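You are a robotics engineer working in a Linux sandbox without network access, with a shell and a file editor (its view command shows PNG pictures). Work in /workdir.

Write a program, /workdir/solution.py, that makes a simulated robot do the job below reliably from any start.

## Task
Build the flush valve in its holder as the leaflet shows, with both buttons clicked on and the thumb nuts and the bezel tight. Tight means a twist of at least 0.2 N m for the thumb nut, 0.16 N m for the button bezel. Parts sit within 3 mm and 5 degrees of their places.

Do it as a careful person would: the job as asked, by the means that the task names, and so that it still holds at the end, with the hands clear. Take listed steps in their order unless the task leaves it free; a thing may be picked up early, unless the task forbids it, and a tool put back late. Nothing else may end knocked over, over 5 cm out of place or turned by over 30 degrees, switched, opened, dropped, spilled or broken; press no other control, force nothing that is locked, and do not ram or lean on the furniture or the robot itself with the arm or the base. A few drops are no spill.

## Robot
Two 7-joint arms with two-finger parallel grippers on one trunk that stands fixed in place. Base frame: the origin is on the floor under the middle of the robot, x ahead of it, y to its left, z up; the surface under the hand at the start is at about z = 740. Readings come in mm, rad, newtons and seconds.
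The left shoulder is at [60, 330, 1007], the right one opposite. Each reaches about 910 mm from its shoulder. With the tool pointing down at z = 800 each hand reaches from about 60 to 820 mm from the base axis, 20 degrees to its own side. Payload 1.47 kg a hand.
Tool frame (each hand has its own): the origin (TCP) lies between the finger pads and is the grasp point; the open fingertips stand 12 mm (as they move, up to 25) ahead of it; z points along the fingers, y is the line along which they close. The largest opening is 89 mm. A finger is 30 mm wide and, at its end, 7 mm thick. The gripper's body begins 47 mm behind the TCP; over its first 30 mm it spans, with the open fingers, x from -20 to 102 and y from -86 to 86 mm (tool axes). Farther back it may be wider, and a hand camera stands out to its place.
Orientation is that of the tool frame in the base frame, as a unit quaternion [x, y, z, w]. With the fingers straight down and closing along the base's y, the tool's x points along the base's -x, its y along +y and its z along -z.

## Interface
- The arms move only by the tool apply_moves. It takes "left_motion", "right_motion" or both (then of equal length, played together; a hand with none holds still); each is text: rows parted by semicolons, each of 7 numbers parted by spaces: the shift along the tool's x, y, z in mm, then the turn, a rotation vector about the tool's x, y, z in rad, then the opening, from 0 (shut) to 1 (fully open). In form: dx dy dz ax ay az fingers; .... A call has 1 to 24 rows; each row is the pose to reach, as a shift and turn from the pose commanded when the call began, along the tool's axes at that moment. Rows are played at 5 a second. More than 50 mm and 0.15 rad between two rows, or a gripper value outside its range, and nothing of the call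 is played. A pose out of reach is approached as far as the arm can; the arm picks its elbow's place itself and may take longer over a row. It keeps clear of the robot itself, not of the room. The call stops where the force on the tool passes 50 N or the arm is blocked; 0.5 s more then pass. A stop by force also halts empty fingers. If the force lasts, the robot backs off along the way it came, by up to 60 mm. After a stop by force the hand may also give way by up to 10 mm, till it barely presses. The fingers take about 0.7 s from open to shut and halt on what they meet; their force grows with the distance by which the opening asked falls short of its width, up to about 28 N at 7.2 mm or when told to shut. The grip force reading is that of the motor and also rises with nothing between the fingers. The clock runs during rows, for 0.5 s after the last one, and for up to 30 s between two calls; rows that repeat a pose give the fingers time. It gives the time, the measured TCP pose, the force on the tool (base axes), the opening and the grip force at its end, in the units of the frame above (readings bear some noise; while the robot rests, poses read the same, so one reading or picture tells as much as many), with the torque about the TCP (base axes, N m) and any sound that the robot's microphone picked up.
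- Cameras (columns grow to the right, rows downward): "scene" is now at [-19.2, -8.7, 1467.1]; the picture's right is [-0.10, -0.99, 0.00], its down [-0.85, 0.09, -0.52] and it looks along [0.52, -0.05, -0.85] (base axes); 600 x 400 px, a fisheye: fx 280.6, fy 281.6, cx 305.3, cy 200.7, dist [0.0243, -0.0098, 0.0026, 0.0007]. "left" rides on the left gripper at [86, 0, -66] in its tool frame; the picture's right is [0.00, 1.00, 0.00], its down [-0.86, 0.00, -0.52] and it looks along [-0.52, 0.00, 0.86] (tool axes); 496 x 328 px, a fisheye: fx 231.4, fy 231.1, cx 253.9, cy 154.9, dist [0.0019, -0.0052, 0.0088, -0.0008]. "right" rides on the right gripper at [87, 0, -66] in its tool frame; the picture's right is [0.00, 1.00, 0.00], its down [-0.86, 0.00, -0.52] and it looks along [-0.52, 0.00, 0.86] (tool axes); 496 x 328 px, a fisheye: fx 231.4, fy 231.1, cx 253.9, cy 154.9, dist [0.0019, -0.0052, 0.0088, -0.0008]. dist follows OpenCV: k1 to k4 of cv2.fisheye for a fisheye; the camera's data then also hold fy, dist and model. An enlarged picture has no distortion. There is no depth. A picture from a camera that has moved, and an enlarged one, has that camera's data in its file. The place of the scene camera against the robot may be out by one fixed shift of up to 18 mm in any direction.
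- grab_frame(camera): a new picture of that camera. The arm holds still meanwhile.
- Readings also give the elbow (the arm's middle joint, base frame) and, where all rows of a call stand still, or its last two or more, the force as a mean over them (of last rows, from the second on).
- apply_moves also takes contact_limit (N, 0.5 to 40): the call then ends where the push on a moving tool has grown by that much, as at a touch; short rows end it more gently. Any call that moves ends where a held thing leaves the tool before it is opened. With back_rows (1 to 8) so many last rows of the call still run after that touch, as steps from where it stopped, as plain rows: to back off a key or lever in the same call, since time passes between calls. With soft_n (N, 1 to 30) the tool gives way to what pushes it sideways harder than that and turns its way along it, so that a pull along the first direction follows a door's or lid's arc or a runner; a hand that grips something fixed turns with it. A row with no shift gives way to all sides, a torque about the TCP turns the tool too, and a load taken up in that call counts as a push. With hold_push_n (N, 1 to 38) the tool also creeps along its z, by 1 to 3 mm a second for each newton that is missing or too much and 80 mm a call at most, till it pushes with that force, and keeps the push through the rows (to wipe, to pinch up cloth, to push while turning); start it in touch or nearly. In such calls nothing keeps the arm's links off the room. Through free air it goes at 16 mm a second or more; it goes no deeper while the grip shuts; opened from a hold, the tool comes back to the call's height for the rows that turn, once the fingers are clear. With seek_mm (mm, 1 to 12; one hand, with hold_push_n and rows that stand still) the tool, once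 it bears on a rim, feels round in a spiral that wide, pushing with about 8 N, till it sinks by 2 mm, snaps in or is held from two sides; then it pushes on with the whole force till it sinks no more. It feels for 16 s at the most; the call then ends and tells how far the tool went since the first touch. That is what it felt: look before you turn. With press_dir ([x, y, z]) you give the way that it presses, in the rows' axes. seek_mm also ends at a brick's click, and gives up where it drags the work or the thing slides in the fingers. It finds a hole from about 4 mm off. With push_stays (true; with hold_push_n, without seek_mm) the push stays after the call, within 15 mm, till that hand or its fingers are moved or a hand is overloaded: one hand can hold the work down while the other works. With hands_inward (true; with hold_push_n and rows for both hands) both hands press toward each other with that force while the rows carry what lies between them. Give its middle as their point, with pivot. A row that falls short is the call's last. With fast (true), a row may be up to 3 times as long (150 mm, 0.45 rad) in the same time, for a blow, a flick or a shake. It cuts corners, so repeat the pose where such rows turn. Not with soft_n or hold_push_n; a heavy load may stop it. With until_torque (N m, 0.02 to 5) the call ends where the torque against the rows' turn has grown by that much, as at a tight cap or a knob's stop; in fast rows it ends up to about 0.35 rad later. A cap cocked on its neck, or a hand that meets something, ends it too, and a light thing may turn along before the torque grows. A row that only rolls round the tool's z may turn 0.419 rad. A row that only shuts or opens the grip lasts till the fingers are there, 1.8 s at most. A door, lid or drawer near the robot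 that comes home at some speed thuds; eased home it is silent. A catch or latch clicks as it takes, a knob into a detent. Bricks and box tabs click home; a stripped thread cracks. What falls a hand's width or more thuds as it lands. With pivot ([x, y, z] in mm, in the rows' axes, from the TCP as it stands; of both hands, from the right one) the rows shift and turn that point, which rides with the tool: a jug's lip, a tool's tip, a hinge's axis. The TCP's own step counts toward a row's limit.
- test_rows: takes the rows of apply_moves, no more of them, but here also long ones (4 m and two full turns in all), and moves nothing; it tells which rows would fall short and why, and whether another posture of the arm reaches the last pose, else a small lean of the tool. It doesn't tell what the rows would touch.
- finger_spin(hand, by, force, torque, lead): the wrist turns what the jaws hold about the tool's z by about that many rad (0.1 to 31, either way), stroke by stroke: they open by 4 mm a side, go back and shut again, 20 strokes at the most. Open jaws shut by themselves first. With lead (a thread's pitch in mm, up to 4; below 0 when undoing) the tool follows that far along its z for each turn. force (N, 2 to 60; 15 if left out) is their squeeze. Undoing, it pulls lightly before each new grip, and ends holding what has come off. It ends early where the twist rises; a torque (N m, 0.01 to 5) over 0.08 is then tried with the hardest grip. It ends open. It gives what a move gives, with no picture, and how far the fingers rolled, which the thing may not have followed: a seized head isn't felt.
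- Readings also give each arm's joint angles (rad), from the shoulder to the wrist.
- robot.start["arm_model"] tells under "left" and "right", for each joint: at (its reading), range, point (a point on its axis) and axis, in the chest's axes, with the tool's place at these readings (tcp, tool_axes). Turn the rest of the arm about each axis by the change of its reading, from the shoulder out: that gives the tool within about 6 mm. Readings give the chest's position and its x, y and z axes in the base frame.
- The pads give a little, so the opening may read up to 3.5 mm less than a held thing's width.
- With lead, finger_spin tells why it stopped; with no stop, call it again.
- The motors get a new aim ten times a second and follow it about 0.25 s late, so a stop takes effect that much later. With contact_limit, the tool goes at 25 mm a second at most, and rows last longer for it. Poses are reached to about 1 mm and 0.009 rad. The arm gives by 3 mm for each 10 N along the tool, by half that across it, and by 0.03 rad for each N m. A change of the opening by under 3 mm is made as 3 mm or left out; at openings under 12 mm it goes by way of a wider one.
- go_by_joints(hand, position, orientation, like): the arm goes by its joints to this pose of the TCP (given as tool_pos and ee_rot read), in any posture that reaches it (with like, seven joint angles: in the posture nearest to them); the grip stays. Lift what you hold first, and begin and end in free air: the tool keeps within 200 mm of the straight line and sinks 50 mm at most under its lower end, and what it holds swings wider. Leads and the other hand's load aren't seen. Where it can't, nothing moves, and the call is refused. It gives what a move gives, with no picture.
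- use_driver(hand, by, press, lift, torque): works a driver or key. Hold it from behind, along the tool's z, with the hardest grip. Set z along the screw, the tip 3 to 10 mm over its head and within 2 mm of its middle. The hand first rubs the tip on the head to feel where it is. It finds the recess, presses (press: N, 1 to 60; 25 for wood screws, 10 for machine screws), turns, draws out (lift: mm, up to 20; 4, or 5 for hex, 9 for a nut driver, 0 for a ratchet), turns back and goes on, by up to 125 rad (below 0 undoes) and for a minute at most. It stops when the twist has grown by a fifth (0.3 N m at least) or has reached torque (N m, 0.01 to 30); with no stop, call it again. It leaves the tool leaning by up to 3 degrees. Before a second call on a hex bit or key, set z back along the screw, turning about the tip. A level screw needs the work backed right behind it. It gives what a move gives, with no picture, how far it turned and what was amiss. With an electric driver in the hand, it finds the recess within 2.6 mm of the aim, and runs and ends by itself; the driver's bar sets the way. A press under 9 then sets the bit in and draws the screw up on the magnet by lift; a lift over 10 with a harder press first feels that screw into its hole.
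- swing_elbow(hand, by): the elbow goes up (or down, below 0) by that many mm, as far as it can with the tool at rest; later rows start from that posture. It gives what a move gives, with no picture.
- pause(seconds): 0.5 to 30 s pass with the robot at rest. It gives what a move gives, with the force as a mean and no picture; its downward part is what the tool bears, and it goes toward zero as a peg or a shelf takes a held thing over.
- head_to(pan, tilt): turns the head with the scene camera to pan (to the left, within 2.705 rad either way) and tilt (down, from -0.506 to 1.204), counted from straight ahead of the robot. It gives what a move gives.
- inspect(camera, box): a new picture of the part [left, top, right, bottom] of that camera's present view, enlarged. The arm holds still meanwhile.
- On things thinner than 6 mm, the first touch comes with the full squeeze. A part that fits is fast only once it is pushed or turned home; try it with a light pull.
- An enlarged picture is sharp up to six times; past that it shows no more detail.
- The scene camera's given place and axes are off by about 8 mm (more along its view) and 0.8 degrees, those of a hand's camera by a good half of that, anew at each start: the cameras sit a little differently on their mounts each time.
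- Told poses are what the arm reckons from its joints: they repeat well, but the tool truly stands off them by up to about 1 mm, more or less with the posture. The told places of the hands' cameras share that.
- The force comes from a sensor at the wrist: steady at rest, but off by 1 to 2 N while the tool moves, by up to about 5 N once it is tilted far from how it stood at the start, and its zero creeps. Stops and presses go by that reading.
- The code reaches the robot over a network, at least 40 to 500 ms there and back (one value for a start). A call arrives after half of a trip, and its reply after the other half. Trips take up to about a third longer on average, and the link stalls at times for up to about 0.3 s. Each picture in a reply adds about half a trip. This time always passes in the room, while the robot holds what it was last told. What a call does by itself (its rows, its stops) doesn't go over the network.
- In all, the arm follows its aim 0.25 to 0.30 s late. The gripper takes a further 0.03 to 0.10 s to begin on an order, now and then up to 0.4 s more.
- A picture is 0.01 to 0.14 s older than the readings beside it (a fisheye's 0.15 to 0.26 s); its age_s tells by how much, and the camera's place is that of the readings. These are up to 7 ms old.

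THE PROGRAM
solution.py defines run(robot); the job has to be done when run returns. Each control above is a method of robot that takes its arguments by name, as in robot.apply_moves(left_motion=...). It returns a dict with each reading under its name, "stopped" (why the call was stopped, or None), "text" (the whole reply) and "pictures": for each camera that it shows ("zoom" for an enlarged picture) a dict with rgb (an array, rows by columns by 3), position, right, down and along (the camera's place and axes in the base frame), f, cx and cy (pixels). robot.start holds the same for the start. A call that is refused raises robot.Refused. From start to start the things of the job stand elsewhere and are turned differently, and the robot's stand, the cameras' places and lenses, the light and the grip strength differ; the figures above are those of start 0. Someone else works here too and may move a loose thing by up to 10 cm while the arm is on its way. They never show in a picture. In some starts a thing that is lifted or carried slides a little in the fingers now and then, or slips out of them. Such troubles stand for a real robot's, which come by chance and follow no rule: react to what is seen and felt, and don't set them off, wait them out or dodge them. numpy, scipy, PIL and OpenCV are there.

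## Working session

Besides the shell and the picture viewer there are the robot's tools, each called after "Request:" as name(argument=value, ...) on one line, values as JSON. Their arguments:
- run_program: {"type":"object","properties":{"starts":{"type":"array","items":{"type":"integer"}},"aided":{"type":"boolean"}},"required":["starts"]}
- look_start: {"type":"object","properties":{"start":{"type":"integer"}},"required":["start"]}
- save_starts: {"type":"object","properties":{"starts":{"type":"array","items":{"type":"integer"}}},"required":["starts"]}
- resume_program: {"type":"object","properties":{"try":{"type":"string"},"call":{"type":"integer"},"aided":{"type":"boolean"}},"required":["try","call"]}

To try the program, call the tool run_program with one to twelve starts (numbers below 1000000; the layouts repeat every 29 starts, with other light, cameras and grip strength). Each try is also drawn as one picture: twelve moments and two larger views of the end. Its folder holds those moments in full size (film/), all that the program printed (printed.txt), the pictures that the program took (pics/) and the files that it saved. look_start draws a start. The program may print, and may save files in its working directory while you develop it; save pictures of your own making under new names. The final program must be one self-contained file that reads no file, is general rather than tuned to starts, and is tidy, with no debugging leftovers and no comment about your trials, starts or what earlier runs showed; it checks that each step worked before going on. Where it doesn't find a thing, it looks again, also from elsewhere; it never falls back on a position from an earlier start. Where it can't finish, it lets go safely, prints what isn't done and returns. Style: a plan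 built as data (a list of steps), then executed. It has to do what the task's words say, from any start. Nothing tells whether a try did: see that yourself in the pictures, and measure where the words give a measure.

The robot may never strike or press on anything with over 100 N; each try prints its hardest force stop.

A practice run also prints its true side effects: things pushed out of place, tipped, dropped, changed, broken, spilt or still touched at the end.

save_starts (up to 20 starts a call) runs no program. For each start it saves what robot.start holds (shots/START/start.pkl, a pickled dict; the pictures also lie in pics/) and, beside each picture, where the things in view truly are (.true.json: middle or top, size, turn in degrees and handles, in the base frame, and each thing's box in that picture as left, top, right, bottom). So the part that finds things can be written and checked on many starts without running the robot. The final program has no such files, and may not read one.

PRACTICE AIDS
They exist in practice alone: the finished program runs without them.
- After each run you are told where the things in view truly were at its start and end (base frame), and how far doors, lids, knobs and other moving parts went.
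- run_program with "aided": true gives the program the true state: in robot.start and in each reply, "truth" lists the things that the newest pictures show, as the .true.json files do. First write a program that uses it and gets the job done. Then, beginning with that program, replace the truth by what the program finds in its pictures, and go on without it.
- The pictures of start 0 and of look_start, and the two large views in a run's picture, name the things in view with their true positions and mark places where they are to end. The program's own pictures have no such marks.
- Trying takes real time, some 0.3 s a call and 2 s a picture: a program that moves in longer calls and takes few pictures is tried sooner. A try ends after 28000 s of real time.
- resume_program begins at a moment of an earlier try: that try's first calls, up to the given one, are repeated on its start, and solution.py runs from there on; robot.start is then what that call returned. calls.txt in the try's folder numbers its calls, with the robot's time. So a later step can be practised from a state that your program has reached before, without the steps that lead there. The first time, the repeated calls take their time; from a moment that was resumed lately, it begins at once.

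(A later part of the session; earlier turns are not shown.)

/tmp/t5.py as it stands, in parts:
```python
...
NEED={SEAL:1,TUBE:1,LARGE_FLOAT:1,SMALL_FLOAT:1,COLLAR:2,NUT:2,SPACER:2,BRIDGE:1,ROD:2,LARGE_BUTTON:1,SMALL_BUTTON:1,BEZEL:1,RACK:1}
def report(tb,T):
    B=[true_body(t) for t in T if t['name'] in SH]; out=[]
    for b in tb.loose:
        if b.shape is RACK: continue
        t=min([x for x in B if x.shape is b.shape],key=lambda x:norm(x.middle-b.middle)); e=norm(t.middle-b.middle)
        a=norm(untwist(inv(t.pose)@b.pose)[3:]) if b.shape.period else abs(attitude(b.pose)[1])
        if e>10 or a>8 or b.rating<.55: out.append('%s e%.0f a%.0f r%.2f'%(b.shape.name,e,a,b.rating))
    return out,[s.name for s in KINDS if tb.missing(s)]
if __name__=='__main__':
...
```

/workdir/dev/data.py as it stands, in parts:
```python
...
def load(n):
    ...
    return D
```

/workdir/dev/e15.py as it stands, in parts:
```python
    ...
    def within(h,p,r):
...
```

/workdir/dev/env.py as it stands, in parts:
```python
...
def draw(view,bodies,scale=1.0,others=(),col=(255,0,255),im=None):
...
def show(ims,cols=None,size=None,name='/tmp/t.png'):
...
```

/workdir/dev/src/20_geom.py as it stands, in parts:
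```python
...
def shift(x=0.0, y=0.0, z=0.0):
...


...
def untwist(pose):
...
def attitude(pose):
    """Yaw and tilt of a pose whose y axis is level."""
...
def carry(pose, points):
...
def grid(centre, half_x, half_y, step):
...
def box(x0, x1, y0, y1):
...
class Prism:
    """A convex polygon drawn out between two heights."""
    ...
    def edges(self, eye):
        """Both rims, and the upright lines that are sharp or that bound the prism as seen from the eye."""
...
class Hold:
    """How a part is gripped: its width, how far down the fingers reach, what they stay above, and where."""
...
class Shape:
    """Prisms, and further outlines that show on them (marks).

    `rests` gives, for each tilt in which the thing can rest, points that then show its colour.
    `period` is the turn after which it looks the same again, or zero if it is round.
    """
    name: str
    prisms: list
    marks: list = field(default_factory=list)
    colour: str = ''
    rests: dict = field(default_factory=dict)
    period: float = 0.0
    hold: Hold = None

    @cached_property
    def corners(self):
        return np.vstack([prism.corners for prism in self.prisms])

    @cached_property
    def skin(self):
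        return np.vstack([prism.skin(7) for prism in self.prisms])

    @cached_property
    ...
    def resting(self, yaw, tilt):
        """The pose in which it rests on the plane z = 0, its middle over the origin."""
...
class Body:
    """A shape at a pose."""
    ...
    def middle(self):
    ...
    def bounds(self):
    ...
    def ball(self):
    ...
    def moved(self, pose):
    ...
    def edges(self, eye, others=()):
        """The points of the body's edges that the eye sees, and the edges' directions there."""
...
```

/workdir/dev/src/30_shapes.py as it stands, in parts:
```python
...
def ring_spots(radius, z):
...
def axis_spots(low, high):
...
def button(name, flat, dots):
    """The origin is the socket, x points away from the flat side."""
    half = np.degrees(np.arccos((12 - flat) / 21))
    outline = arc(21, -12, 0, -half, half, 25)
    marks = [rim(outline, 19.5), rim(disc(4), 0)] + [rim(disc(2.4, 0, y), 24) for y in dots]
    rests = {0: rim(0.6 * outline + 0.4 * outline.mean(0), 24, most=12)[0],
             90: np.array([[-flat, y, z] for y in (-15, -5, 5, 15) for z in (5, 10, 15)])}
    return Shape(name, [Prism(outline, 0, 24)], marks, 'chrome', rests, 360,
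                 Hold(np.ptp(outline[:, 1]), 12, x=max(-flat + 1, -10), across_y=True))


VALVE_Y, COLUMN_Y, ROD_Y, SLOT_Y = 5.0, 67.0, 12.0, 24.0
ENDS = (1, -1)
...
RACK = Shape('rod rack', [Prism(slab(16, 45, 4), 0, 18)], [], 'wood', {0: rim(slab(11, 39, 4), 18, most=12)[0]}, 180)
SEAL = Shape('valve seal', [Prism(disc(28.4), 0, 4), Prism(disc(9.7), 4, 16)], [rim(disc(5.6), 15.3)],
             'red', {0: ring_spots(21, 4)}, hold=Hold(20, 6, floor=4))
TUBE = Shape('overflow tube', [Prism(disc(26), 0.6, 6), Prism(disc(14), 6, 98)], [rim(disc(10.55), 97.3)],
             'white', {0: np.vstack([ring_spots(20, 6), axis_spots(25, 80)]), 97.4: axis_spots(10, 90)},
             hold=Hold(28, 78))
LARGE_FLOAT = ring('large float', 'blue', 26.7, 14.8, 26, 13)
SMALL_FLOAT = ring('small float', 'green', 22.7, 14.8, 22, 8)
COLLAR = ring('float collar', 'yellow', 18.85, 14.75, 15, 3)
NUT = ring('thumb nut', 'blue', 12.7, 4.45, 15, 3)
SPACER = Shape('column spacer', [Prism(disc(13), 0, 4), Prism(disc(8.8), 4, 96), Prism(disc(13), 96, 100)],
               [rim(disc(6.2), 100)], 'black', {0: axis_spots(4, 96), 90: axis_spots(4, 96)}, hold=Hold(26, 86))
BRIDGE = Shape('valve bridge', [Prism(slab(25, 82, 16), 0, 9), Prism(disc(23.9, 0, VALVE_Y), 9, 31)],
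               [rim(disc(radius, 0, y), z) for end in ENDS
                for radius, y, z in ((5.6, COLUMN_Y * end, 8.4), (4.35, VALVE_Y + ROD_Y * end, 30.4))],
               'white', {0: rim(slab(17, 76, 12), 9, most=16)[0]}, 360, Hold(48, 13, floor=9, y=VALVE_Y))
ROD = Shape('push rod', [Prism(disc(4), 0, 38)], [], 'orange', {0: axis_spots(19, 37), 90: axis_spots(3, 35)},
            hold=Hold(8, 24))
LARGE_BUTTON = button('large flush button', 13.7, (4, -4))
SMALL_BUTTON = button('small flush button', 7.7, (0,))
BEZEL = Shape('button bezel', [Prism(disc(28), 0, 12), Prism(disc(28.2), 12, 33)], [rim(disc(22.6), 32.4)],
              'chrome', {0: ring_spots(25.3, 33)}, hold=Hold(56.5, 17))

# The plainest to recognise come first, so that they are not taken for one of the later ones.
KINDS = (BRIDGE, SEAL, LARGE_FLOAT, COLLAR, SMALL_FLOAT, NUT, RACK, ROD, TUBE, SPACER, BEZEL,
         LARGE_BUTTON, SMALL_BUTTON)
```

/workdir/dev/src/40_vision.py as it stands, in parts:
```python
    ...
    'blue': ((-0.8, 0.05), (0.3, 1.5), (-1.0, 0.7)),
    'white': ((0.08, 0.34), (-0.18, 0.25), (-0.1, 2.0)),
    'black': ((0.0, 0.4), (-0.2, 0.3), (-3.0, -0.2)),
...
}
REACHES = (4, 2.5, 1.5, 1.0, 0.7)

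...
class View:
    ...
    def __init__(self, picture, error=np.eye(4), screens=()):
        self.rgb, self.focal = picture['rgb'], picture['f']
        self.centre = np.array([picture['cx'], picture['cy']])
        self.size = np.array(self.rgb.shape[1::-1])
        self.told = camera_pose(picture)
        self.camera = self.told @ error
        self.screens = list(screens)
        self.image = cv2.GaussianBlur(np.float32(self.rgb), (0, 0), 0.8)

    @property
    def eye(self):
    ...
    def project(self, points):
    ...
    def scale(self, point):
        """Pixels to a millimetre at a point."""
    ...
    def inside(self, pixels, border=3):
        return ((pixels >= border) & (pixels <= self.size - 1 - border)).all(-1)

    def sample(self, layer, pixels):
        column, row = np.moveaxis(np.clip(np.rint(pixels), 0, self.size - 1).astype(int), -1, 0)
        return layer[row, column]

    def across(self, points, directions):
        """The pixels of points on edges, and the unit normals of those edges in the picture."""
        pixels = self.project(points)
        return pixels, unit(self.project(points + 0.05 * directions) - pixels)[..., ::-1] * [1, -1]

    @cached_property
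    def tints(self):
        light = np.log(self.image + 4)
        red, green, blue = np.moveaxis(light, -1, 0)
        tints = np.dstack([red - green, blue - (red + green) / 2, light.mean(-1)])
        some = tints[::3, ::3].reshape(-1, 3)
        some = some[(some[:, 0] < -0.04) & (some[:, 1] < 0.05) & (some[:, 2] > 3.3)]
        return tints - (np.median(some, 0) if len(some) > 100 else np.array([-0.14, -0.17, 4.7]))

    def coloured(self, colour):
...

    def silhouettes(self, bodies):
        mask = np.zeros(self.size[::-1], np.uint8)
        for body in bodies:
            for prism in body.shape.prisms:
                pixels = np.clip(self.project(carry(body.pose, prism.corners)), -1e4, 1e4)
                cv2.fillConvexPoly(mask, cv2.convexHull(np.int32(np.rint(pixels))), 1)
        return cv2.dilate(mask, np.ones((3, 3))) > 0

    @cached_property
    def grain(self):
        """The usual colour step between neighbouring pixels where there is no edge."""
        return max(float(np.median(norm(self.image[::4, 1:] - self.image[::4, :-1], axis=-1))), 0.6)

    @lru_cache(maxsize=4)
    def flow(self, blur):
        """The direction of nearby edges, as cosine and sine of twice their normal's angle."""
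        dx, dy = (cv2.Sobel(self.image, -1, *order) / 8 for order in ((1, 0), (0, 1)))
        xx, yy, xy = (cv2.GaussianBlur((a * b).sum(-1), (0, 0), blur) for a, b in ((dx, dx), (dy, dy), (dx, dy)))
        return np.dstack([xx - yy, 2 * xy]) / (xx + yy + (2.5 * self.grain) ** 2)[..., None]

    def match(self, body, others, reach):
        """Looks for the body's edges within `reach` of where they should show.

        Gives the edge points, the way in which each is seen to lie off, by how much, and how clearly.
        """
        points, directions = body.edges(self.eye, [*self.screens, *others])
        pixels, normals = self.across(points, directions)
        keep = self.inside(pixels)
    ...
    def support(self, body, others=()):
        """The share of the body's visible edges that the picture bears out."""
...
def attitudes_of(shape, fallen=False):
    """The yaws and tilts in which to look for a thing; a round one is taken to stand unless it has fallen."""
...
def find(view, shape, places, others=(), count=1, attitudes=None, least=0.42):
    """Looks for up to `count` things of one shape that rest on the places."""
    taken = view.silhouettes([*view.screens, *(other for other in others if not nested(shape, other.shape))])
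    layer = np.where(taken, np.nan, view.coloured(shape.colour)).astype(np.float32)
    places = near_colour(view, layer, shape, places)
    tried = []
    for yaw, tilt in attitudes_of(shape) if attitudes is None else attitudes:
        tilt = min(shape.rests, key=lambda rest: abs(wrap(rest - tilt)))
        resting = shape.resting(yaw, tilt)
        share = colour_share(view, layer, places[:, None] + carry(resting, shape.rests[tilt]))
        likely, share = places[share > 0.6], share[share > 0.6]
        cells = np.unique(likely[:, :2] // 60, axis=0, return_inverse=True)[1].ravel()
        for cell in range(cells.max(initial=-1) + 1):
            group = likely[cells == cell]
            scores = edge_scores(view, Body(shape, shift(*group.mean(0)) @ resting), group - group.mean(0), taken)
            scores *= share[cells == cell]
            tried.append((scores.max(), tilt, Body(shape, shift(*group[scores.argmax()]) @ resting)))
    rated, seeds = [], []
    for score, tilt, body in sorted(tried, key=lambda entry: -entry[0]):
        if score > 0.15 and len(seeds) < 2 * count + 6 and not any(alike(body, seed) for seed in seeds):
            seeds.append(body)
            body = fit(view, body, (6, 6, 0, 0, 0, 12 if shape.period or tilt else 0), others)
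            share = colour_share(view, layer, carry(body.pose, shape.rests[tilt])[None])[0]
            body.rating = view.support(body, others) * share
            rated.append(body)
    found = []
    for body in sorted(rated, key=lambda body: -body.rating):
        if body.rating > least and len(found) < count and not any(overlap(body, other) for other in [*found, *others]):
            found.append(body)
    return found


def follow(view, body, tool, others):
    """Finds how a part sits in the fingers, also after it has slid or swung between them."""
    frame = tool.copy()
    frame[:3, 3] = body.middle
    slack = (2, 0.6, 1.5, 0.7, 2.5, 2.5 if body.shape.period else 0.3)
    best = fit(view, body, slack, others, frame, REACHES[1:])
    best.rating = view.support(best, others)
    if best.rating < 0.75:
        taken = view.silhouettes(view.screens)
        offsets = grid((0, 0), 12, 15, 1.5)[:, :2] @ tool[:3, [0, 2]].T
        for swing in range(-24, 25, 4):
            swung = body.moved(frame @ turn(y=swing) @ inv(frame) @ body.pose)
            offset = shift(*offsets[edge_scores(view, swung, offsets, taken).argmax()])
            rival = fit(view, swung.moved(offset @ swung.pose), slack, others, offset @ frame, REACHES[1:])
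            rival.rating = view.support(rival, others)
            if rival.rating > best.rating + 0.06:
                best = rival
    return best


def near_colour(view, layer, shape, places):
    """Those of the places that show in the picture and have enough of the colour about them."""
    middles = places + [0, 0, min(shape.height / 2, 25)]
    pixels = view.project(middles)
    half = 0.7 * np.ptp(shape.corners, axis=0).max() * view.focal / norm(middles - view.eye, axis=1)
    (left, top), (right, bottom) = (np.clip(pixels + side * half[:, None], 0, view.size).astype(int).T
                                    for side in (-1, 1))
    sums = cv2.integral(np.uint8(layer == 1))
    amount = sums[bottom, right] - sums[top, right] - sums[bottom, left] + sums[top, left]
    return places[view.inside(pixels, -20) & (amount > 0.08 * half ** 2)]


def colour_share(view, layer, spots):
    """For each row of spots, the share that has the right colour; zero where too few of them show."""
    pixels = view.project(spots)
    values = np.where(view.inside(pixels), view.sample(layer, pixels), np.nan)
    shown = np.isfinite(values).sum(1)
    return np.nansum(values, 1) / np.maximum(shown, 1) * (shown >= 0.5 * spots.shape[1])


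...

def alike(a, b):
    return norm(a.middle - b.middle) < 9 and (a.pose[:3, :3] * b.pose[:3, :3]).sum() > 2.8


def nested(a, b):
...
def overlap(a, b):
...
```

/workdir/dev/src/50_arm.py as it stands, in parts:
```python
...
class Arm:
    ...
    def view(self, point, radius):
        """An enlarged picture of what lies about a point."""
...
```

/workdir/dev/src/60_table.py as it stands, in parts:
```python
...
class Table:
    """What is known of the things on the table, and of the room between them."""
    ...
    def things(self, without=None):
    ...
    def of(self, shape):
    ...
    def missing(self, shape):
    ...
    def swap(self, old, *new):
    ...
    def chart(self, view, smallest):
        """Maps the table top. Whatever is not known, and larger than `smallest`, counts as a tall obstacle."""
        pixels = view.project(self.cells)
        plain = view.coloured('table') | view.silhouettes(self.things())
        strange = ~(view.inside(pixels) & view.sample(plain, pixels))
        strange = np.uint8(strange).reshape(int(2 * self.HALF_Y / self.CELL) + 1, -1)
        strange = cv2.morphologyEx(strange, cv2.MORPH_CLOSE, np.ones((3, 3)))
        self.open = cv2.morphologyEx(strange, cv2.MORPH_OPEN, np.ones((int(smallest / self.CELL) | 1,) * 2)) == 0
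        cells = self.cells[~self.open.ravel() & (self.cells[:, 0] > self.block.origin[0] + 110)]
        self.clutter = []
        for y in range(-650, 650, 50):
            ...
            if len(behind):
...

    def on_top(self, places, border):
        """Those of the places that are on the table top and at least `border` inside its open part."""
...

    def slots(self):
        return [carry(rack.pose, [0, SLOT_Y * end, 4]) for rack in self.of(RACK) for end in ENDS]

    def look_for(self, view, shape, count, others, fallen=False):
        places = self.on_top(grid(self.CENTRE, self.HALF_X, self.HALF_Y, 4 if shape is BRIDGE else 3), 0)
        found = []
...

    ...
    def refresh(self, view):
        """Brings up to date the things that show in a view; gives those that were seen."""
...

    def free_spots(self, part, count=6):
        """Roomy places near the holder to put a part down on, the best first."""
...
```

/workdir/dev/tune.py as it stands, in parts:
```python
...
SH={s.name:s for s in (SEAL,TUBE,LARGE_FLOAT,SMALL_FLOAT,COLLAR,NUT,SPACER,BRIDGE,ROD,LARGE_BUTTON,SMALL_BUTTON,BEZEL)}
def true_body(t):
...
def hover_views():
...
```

View /tmp/t.png

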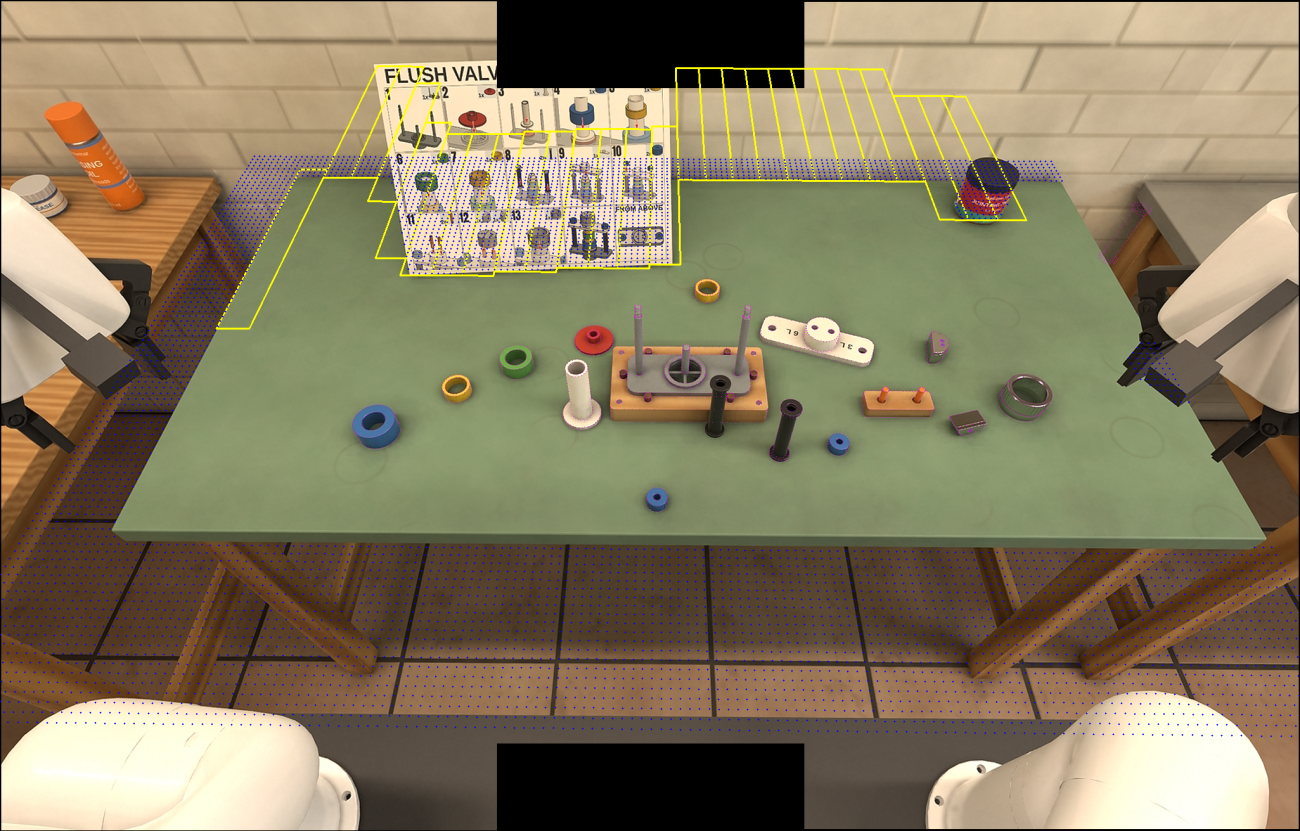

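```bash
cd /workdir; python - <<'E'
p='/workdir/dev/src/40_vision.py'; s=open(p).read()
old=s[s.index('    def silhouettes'):s.index('    @cached_property\n    def grain')]
s=s.replace(old,'''    def outreach(self, bodies=()):
        """For each pixel, the level distance up to which the bodies leave the view free."""
        patches = []
        for body in (*self.screens, *bodies):
            for prism in body.shape.prisms:
                corners = carry(body.pose, prism.corners)
                distance = 0.0 if body in self.screens else norm((corners - self.eye)[:, :2], axis=1).min()
                patches.append((distance, np.int32(np.rint(np.clip(self.project(corners), -1e4, 1e4)))))
        free = np.full(self.size[::-1], FAR, np.float32)
        for distance, pixels in sorted(patches, key=lambda patch: -patch[0]):
            cv2.fillConvexPoly(free, cv2.convexHull(pixels), distance)
        return cv2.erode(free, np.ones((3, 3)))

    def shows(self, points, pixels, free):
        return self.inside(pixels) & (self.sample(free, pixels) > norm((points - self.eye)[..., :2], axis=-1))

''')
s=s.replace("REACHES = ","FAR = 1e5\nREACHES = ",1)
s=s.replace('''    taken = view.silhouettes([*view.screens, *(other for other in others if not nested(shape, other.shape))])
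    layer = np.where(taken, np.nan, view.coloured(shape.colour)).astype(np.float32)
    places = near_colour(view, layer, shape, places)
''','''    free = view.outreach([other for other in others if not nested(shape, other.shape)])
    coloured = view.coloured(shape.colour)
    places = near_colour(view, coloured & (free == FAR), shape, places)
''')
s=s.replace("colour_share(view, layer, places[:, None] + carry(resting, shape.rests[tilt]))","colour_share(view, coloured, free, places[:, None] + carry(resting, shape.rests[tilt]))")
s=s.replace("group - group.mean(0), taken)","group - group.mean(0), free)")
s=s.replace("colour_share(view, layer, carry(body.pose","colour_share(view, coloured, free, carry(body.pose")
s=s.replace("taken = view.silhouettes(view.screens)","free = view.outreach()").replace("edge_scores(view, swung, offsets, taken)","edge_scores(view, swung, offsets, free)")
s=s.replace("def near_colour(view, layer, shape, places):","def near_colour(view, coloured, shape, places):").replace("np.uint8(layer == 1)","np.uint8(coloured)")
old=s[s.index('def colour_share'):s.index('def alike')]
s=s.replace(old,'''def colour_share(view, coloured, free, spots):
    """For each row of spots, the share that has the right colour; zero where too few of them show."""
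    pixels = view.project(spots)
    shown = view.shows(spots, pixels, free)
    count = shown.sum(1)
    return (view.sample(coloured, pixels) & shown).sum(1) / np.maximum(count, 1) * (count >= 0.5 * spots.shape[1])


def edge_scores(view, body, offsets, free):
    """How well the picture's edges run along the body's own when it is moved by each offset."""
    points, directions = body.edges(view.eye)
    every = len(points) // 60 + 1
    normals = view.across(points[::every], directions[::every])[1]
    points = points[::every] + offsets[:, None]
    pixels = view.project(points)
    flow = view.sample(view.flow(round(float(np.clip(1.2 * view.scale(body.origin), 1, 6)))), pixels)
    agree = flow[..., 0] * (normals[:, 0] ** 2 - normals[:, 1] ** 2) + flow[..., 1] * 2 * normals.prod(-1)
    shown = view.shows(points, pixels, free)
    return (agree * shown).sum(1) / np.maximum(shown.sum(1), 0.7 * shown.shape[1])


''')
s=s.replace('''    @lru_cache(maxsize=4)
    def flow(self, blur):
        """The direction of nearby edges, as cosine and sine of twice their normal's angle."""
        dx, dy = (cv2.Sobel(self.image, -1, *order) / 8 for order in ((1, 0), (0, 1)))
        xx, yy, xy = (cv2.GaussianBlur((a * b).sum(-1), (0, 0), blur) for a, b in ((dx, dx), (dy, dy), (dx, dy)))
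        return np.dstack([xx - yy, 2 * xy]) / (xx + yy + (2.5 * self.grain) ** 2)[..., None]
''','''    def flow(self, blur):
        """The direction of nearby edges, as cosine and sine of twice their normal's angle."""
        if blur not in self.flows:
            dx, dy = (cv2.Sobel(self.image, -1, *order) / 8 for order in ((1, 0), (0, 1)))
            xx, yy, xy = (cv2.GaussianBlur((a * b).sum(-1), (0, 0), blur) for a, b in ((dx, dx), (dy, dy), (dx, dy)))
            self.flows[blur] = np.dstack([xx - yy, 2 * xy]) / (xx + yy + (2.5 * self.grain) ** 2)[..., None]
        return self.flows[blur]
''')
s=s.replace("""        self.image = cv2.GaussianBlur(np.float32(self.rgb), (0, 0), 0.8)
""","""        self.image = cv2.GaussianBlur(np.float32(self.rgb), (0, 0), 0.8)
        self.flows = {}
""")
s=s.replace("""        column, row = np.moveaxis(np.clip(np.rint(pixels), 0, self.size - 1).astype(int), -1, 0)
        return layer[row, column]""","""        column, row = (np.clip(pixels[..., k] + 0.5, 0, self.size[k] - 1).astype(int) for k in (0, 1))
        return layer[row, column]""")
s=s.replace("""        return ((pixels >= border) & (pixels <= self.size - 1 - border)).all(-1)""","""        within = np.abs(pixels - (self.size - 1) / 2) <= (self.size - 1) / 2 - border
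        return within[..., 0] & within[..., 1]""")
s=s.replace("""        return self.inside(pixels) & (self.sample(free, pixels) > norm((points - self.eye)[..., :2], axis=-1))""","""        distances = np.hypot(points[..., 0] - self.eye[0], points[..., 1] - self.eye[1])
        return self.inside(pixels) & (self.sample(free, pixels) > distances)""")
open(p,'w').write(s)
p='/workdir/dev/src/60_table.py'; s=open(p).read()
s=s.replace("view.coloured('table') | view.silhouettes(self.things())","view.coloured('table') | (view.outreach(self.things()) < FAR)")
s=s.replace("4 if shape is BRIDGE else 3), 0)","4 if shape is BRIDGE else 3), 15)")
open(p,'w').write(s)
E
python /tmp/t5.py 1 3 7 9 12 16 17 10; python -m cProfile -s cumtime /tmp/t5.py 3 | head -32 | cut -c1-130
```

```text
1 3.9 9.2s [ 5.16 -5.33 -7.87 -0.28  0.29 -0.01] [] [] back 110
3 2.1 8.9s [ -2.17 -11.44   2.39  -0.11   0.12  -0.47] [] [] back 110
7 3.4 12.3s [ -3.66 -10.17 -12.81   0.73  -0.56   0.6 ] [] [] back 110
9 13.5 8.2s [-6.32 -2.82 13.98 -0.04  0.76  0.37] [] [] back 110
12 5.8 10.2s [ -4.19  -9.21 -16.76  -0.82  -0.29   0.45] ['small flush button e1 a180 r0.75'] ['push rod'] back 140
16 2.1 8.3s [ 0.7  -8.35 -6.37  0.47 -0.52  0.35] [] [] back 110
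17 3.5 9.9s [-5.95 -7.64  6.1   0.27  0.22 -0.76] ['small flush button e5 a180 r0.86'] [] back 250
10 2.5 11.5s [ 11.05 -11.14 -17.38  -0.76  -0.33  -0.51] [] [] back 110
3 2.3 11.1s [ -2.17 -11.44   2.39  -0.11   0.12  -0.47] [] [] back 110
         5245165 function calls (5210820 primitive calls) in 14.169 seconds

   Ordered by: cumulative time

   ncalls  tottime  percall  cumtime  percall filename:lineno(function)
    389/1    0.007    0.000   14.170   14.170 {built-in method builtins.exec}
        1    0.013    0.013   14.170   14.170 t5.py:1(<module>)
       16    0.860    0.054   12.996    0.812 40_vision.py:239(find)
        2    0.000    0.000   10.945    5.473 60_table.py:72(gather)
       13    0.003    0.000   10.945    0.842 60_table.py:61(look_for)
     5435    0.287    0.000    5.450    0.001 40_vision.py:311(edge_scores)
      336    0.034    0.000    4.679    0.014 40_vision.py:303(colour_share)
     5889    0.163    0.000    4.129    0.001 20_geom.py:214(edges)
     5771    0.774    0.000    2.620    0.000 40_vision.py:108(shows)
    10689    0.152    0.000    2.440    0.000 20_geom.py:225(hides)
    17977    2.256    0.000    2.263    0.000 40_vision.py:61(project)
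    11544    1.115    0.000    1.786    0.000 40_vision.py:73(sample)
       56    0.003    0.000    1.288    0.023 __init__.py:1(<module>)
      435    0.071    0.000    1.170    0.003 40_vision.py:125(match)
     7848    0.212    0.000    1.107    0.000 20_geom.py:117(edges)
       72    0.012    0.000    1.101    0.015 40_vision.py:183(fit)
     8951    0.459    0.000    1.098    0.000 20_geom.py:127(hides)
   137228    1.063    0.000    1.063    0.000 {method 'reduce' of 'numpy.ufunc' objects}
     6224    1.013    0.000    1.013    0.000 40_vision.py:69(inside)
    39184    0.513    0.000    0.690    0.000 _index_tricks_impl.py:344(__getitem__)
    34632    0.307    0.000    0.671    0.000 40_vision.py:74(<genexpr>)
    11063    0.172    0.000    0.531    0.000 numeric.py:1556(cross)
    20140    0.013    0.000    0.498    0.000 {method 'sum' of 'numpy.ndarray' objects}
    20140    0.007    0.000    0.485    0.000 _methods.py:49(_sum)
        1    0.000    0.000    0.467    0.467 <string>:1(<module>)
    471/4    0.003    0.000    0.436    0.109 <frozen importlib._bootstrap>:1349(_find_and_load)
```

```bash
cd /workdir; cat > /tmp/t6.py <<'E'
exec(open('/tmp/t5.py').read().split("if __name__")[0])
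SH['rod rack']=RACK
def table_of(n,H):
    S=pickle.load(open(f'/tmp/survey{n}.pkl','rb'))
    tb=Table(dict(NEED)); tb.block=Body(BLOCK,H.pose); tb.built={0:Body(BASE,H.pose)}; tb.open=S[-1][1]
    tb.loose=[Body(SH[k],p) for k,p in S[:-1]]
    return tb
if __name__=='__main__':
  R=collections.defaultdict(list); tt=[]
  for n,d,T,v,H in hover_views():
    if n in (2,5,13,18) or d['tag']=='holder': continue
    tb=table_of(n,H); t0=time.time(); seen=tb.refresh(v); tt.append(time.time()-t0)
    B=[true_body(t) for t in T if t['name'] in SH and 'rack' not in t['name']]
    if not any(b.shape.name==d['tag'] for b in seen): print(n,d['tag'],'NOT SEEN')
    for b in seen:
        if b.shape is RACK: continue
        t=min([x for x in B if x.shape is b.shape],key=lambda x:norm(x.middle-b.middle)); e=norm(t.middle-b.middle)
        a=norm(untwist(inv(t.pose)@b.pose)[3:]) if b.shape.period else abs(attitude(b.pose)[1])
        R[b.shape.name].append((e,a,b.rating))
        if e>2.5 or a>4: print(n,d['tag'],'|',b.shape.name,'e%.1f a%.0f r%.2f'%(e,a,b.rating))
  for k,r in R.items(): r=np.array(r); print(k,len(r),np.median(r,0),'min rating %.2f'%r[:,2].min())
  print(np.mean(tt),max(tt))
E
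python /tmp/t6.py
```

```text
Traceback (most recent call last):
  File "/tmp/t6.py", line 1, in <module>
    exec(open('/tmp/t5.py').read().split("if __name__")[0])
    ~~~~^^^^^^^^^^^^^^^^^^^^^^^^^^^^^^^^^^^^^^^^^^^^^^^^^^^
  File "<string>", line 1
    exec(open('/workdir/dev/tune.py').read().split("
                                                   ^
SyntaxError: unterminated string literal (detected at line 1)
```

```bash
cd /workdir; sed -i '1s/.*/exec(open("\/tmp\/t5.py").read().split("\\nif __name__")[0])/' /tmp/t6.py; python /tmp/t6.py
```

```text
3 small flush button | small flush button e0.3 a180 r0.78
7 valve base NOT SEEN
7 valve base | small flush button e83.7 a55 r0.62
7 small float | float collar e2.5 a0 r1.00
7 thumb nut | push rod e7.1 a0 r0.52
7 push rod | column spacer e5.9 a0 r0.34
7 overflow tube | button bezel e4.3 a0 r0.43
9 valve base NOT SEEN
9 valve base | valve seal e2.5 a0 r0.93
9 valve base | overflow tube e2.7 a0 r0.70
9 overflow tube | large float e2.6 a0 r0.97
9 column spacer | large flush button e2.6 a4 r0.75
9 push rod | large flush button e2.5 a2 r0.80
9 large flush button | push rod e5.2 a0 r0.62
10 button bezel | small flush button e1.0 a180 r0.74
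10 push rod | push rod e8.7 a0 r0.30
10 push rod | small flush button e1.0 a180 r0.63
12 overflow tube NOT SEEN
16 column spacer | push rod e4.5 a0 r0.71
16 valve bridge | push rod e7.0 a0 r0.62
16 valve bridge | large flush button e280.8 a95 r0.50
17 button bezel | large flush button e5.3 a90 r0.50
17 push rod | small flush button e5.3 a179 r0.72
17 column spacer | small flush button e1.1 a180 r0.72
17 small flush button | small flush button e0.5 a180 r0.68
thumb nut 72 [0.9  0.   0.96] min rating 0.82
column spacer 48 [0.78 0.   0.72] min rating 0.31
large float 17 [0.81 0.   0.97] min rating 0.85
float collar 38 [0.93 0.   0.97] min rating 0.83
overflow tube 21 [1.23 0.   0.8 ] min rating 0.42
small float 23 [0.92 0.   0.95] min rating 0.87
valve seal 29 [0.9  0.   0.96] min rating 0.93
valve bridge 18 [1.1  0.31 0.85] min rating 0.74
small flush button 27 [0.89 0.66 0.83] min rating 0.62
large flush button 39 [0.78 0.89 0.81] min rating 0.50
push rod 86 [0.81 0.   0.88] min rating 0.30
button bezel 26 [0.86 0.   0.76] min rating 0.43
0.19910900592803954 2.560621976852417
```

```bash
cd /workdir; cat > /tmp/t7.py <<'E'
exec(open("/tmp/t6.py").read().split("\nif __name__")[0])
ims=[]
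for n,d,T,v,H in hover_views():
    if d['tag']=='overflow tube' and n==12: ims.append(cv2.resize(v.rgb,(260,260)))
    if d['tag']!='small flush button': continue
    b=[true_body(t) for t in T if t['name']==d['tag']][0]; f=fit(v,b,(6,6,0,0,0,12))
    yaw,tilt=attitude(f.pose); g=fit(v,f.moved(shift(*f.middle[:2],TABLE)@SMALL_BUTTON.resting(yaw+180,90)),(6,6,0,0,0,12))
    print(n,'%.2f %.2f'%(v.support(f),v.support(g)),f.bounds[0][2])
    u=np.int32(v.project(f.ball[0])); r=int(30*v.scale(f.origin)); c=v.rgb[max(0,u[1]-r):u[1]+r,max(0,u[0]-r):u[0]+r]
    ims.append(np.uint8(np.clip(cv2.resize(c,(260,260),interpolation=cv2.INTER_CUBIC)*1.3,0,255)))
show(ims[:10],cols=5)
E
python /tmp/t7.py
```

```text
1 0.96 0.80 739.9999999810801
3 0.76 0.57 739.9999999440727
5 0.76 0.64 739.9999999401423
7 0.80 0.68 739.9999999939515
9 0.81 0.64 739.9999999417681
10 0.89 0.73 739.9999999513478
12 0.97 0.85 740.0000000100819
16 0.79 0.74 739.9999999771493
17 0.65 0.66 739.9999999939829
18 1.00 0.83 739.9999999516795
```

View /tmp/t.png

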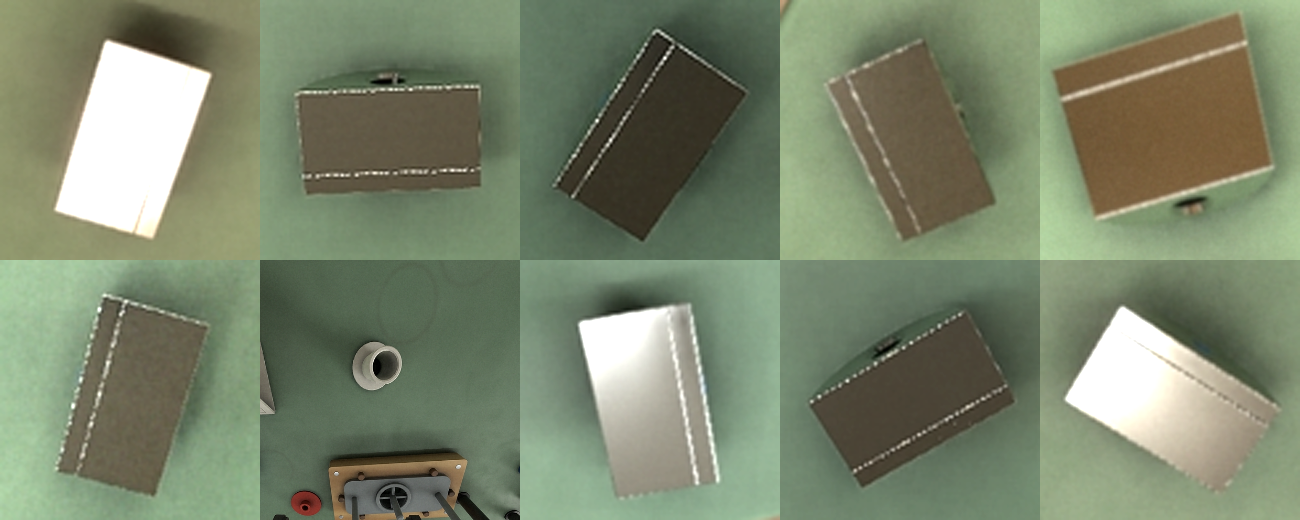

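```bash
cd /workdir; python - <<'E'
p='/workdir/dev/src/20_geom.py'; s=open(p).read()
s=s.replace("""    `period` is the turn after which it looks the same again, or zero if it is round.
""","""    `period` is the turn after which it looks the same again, or zero if it is round.
    `telltale` is a detail that shows which way round it is.
""")
s=s.replace("    hold: Hold = None\n","    hold: Hold = None\n    telltale: 'Shape' = None\n")
open(p,'w').write(s)

p='/workdir/dev/src/30_shapes.py'; s=open(p).read()
s=s.replace("""    return Shape(name, [Prism(outline, 0, 24)], marks, 'chrome', rests, 360,
                 Hold(np.ptp(outline[:, 1]), 12, x=max(-flat + 1, -10), across_y=True))""","""    groove = Shape('groove', [Prism(box(-flat - 0.1, -flat, -18, 18), 19.2, 19.8)])
    return Shape(name, [Prism(outline, 0, 24)], marks, 'chrome', rests, 360,
                 Hold(np.ptp(outline[:, 1]), 12, x=max(-flat + 1, -10), across_y=True), groove)""")
s=s.replace("np.vstack([ring_spots(20, 6), axis_spots(25, 80)])","np.vstack([ring_spots(20, 6), ring_spots(12, 97)[::2]])")
s=s.replace("""KINDS = (BRIDGE, SEAL, LARGE_FLOAT, COLLAR, SMALL_FLOAT, NUT, RACK, ROD, TUBE, SPACER, BEZEL,
         LARGE_BUTTON, SMALL_BUTTON)""","""FAMILIES = ((BRIDGE,), (SEAL,), (COLLAR,), (SMALL_FLOAT,), (LARGE_FLOAT, NUT), (RACK,), (ROD,), (TUBE,), (SPACER,),
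            (BEZEL, LARGE_BUTTON, SMALL_BUTTON))""")
s=s.replace("# The plainest to recognise come first, so that they are not taken for one of the later ones.","# Things of one family may be taken for each other. The plainest to recognise come first.")
open(p,'w').write(s)

p='/workdir/dev/src/40_vision.py'; s=open(p).read()
s=s.replace("'white': ((0.08, 0.34), (-0.18, 0.25), (-0.1, 2.0))","'white': ((0.08, 0.34), (-0.18, 0.25), (-0.3, 2.0))")
s=s.replace("""            body.rating = view.support(body, others) * share
            rated.append(body)
    found = []
    for body in sorted(rated, key=lambda body: -body.rating):
        if body.rating > least and len(found) < count and not any(overlap(body, other) for other in [*found, *others]):
""","""            body.rating = view.support(body, others) * share
            detail = view.support(Body(shape.telltale, body.pose), [body, *others]) if shape.telltale and tilt else 0
            rated.append((body.rating * (1 + 0.4 * detail), body))
    found = []
    for _, body in sorted(rated, key=lambda entry: -entry[0]):
        if body.rating > least and len(found) < count and not any(overlap(body, other) for other in [*found, *others]):
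""")
open(p,'w').write(s)

p='/workdir/dev/src/60_table.py'; s=open(p).read()
old=s[s.index('    def slots'):s.index('    def free_spots')]
s=s.replace(old,'''    def look_for(self, view, shape, count, others, fallen=False, least=0.42):
        found = []
        for rack in self.of(RACK) if shape is ROD else ():
            for end in ENDS:
                slot = grid(carry(rack.pose, [0, SLOT_Y * end, 0]), 2, 2, 1) + [0, 0, 4]
                found += find(view, ROD, slot, others + found, attitudes=[(0, 0)], least=least - 0.1)
        places = self.on_top(grid(self.CENTRE, self.HALF_X, self.HALF_Y, 4 if shape is BRIDGE else 3), 15)
        if len(found) < count and (fallen or shape is not ROD):
            found += find(view, shape, places, others + found, count - len(found), least=least)
        if len(found) < count and fallen and not shape.period:
            found += find(view, shape, places, others + found, count - len(found), attitudes_of(shape, True), 0.6)
        return found

    def gather(self, view, fallen=False, least=0.42):
        """Adds the things that are missing and show in the view."""
        for family in FAMILIES:
            found = [body for shape in family if self.missing(shape) > 0
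                     for body in self.look_for(view, shape, self.missing(shape) + len(family) // 3,
                                               self.things(), fallen, least)]
            for body in sorted(found, key=lambda body: -body.rating):
                if self.missing(body.shape) > 0 and not any(overlap(body, other) for other in self.loose):
                    self.loose.append(body)

    def spot(self, view, body, within, least=0.45):
        """The thing as the view shows it near its known place, if it does."""
        places = grid(body.middle, within, within, max(1, within / 7))
        places[:, 2] = body.bounds[0][2]
        attitudes = [attitude(body.pose), *attitudes_of(body.shape, abs(attitude(body.pose)[1]) > 45)]
        found = find(view, body.shape, places, self.things(body), attitudes=attitudes, least=least)
        return found[0] if found else None

    def refresh(self, view, wanted=None):
        """Brings up to date the things in a view; gives the wanted one anew, or None if it isn't there."""
        result = None
        for body in [body for family in FAMILIES for shape in family for body in self.of(shape)]:
            if body is not wanted and not view.inside(view.project(body.corners)).all():
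                continue
            near = self.spot(view, body, 14)
            found = [near] if near else self.look_for(view, body.shape, 1, self.things(body), least=0.68)[:1]
            if body is wanted:
                self.swap(body, *found)
                result = found[0] if found else None
            elif found and found[0].rating > 0.68:
                self.swap(body, *found)
        self.gather(view, least=0.6)
        return result

''')
open(p,'w').write(s)
E
sed -i 's/\[s.name for s in KINDS if tb.missing(s)\]/[s.name for f in FAMILIES for s in f if tb.missing(s)]/' /tmp/t5.py
python - <<'E'
s=open('/tmp/t6.py').read()
s=s.replace("seen=tb.refresh(v); tt","old=list(tb.loose); W=sorted([b for b in old if b.shape.name==d['tag']],key=lambda b:norm(v.project(b.middle)-v.size/2)); tb.refresh(v,W[0] if W else None); seen=[b for b in tb.loose if b not in old]; tt")
open('/tmp/t6.py','w').write(s)
E
python /tmp/t5.py 1 3 7 9 12 16 17 10; python /tmp/t6.py
```

```text
1 3.9 9.7s [ 5.16 -5.33 -7.87 -0.28  0.29 -0.01] [] [] back 110
3 2.2 10.7s [ -2.17 -11.44   2.39  -0.11   0.12  -0.47] [] [] back 110
7 3.9 15.4s [ -3.66 -10.17 -12.81   0.73  -0.56   0.6 ] [] [] back 110
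9 15.2 9.5s [-6.32 -2.82 13.98 -0.04  0.76  0.37] [] [] back 110
12 6.2 11.3s [ -4.19  -9.21 -16.76  -0.82  -0.29   0.45] [] ['push rod'] back 140
16 2.5 9.6s [ 0.7  -8.35 -6.37  0.47 -0.52  0.35] [] [] back 110
17 3.8 11.0s [-5.95 -7.64  6.1   0.27  0.22 -0.76] ['small flush button e5 a180 r0.86'] [] back 250
10 2.5 11.9s [ 11.05 -11.14 -17.38  -0.76  -0.33  -0.51] [] [] back 110
7 valve base NOT SEEN
7 large flush button | small flush button e0.8 a180 r0.68
9 valve base NOT SEEN
9 valve base | valve seal e2.5 a0 r0.93
9 column spacer NOT SEEN
9 column spacer | large flush button e2.6 a4 r0.74
9 push rod NOT SEEN
9 push rod | large flush button e2.5 a2 r0.78
16 column spacer | push rod e3.1 a0 r0.79
16 column spacer | push rod e4.5 a0 r0.71
thumb nut 68 [0.9  0.   0.96] min rating 0.82
column spacer 24 [0.61 0.   0.74] min rating 0.46
float collar 34 [0.87 0.   0.97] min rating 0.83
large float 16 [0.76 0.   0.97] min rating 0.85
overflow tube 12 [1.19 0.   0.86] min rating 0.75
small float 21 [0.96 0.   0.95] min rating 0.87
valve seal 21 [0.88 0.   0.96] min rating 0.93
valve bridge 13 [0.95 0.29 0.86] min rating 0.79
small flush button 20 [0.84 0.53 0.83] min rating 0.68
large flush button 29 [0.7  0.75 0.82] min rating 0.60
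push rod 66 [0.75 0.   0.92] min rating 0.49
button bezel 17 [0.87 0.   0.77] min rating 0.60
0.25511026749244103 1.828512191772461
```

```bash
cd /workdir; cat > /tmp/t7.py <<'E'
exec(open("/tmp/t6.py").read().split("\nif __name__")[0])
ims=[]
for n,d,T,v,H in hover_views():
    if n==9 and d['tag'] in('column spacer','push rod'):
        tb=table_of(n,H); B=[true_body(t) for t in T if t['name']==d['tag']]
        b=min(B,key=lambda b:norm(v.project(b.middle)-v.size/2)); f=fit(v,b,(6,6,0,0,0,0),tb.things()[:2]+tb.of(RACK))
        sp=v.project(carry(f.pose,b.shape.rests[0]))
        print(d['tag'],d['cam'],b.origin,f.origin,'sup %.2f'%v.support(f,tb.of(RACK)),'est',[x.origin for x in tb.of(b.shape)],'tint',np.median(v.sample(v.tints,sp),0),v.sample(v.coloured(b.shape.colour),sp).mean())
        ims.append(draw(v,[f]))
show(ims,size=330)
E
python /tmp/t7.py
```

```text
column spacer right [ 731. -125.  740.] [ 731.93 -125.23  740.  ] sup 0.80 est [array([694.78, -21.45, 740.  ]), array([ 728.78, -125.38,  740.  ])] tint [ 0.06  0.01 -0.95] 0.375
column spacer right [697. -21. 740.] [697.06 -21.37 740.  ] sup 0.84 est [array([694.78, -21.45, 740.  ]), array([ 728.78, -125.38,  740.  ])] tint [ 0.05 -0.   -0.98] 0.375
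push rod right [ 665. -164.  744.] [ 665.27 -164.96  744.  ] sup 0.83 est [array([ 661.38, -164.29,  744.  ]), array([ 661.84, -116.37,  744.  ])] tint [ 0.6  -0.76 -0.16] 0.5
push rod right [ 665. -116.  744.] [ 665.46 -117.1   744.  ] sup 0.79 est [array([ 661.38, -164.29,  744.  ]), array([ 661.84, -116.37,  744.  ])] tint [ 0.67 -0.81 -0.13] 0.625
```

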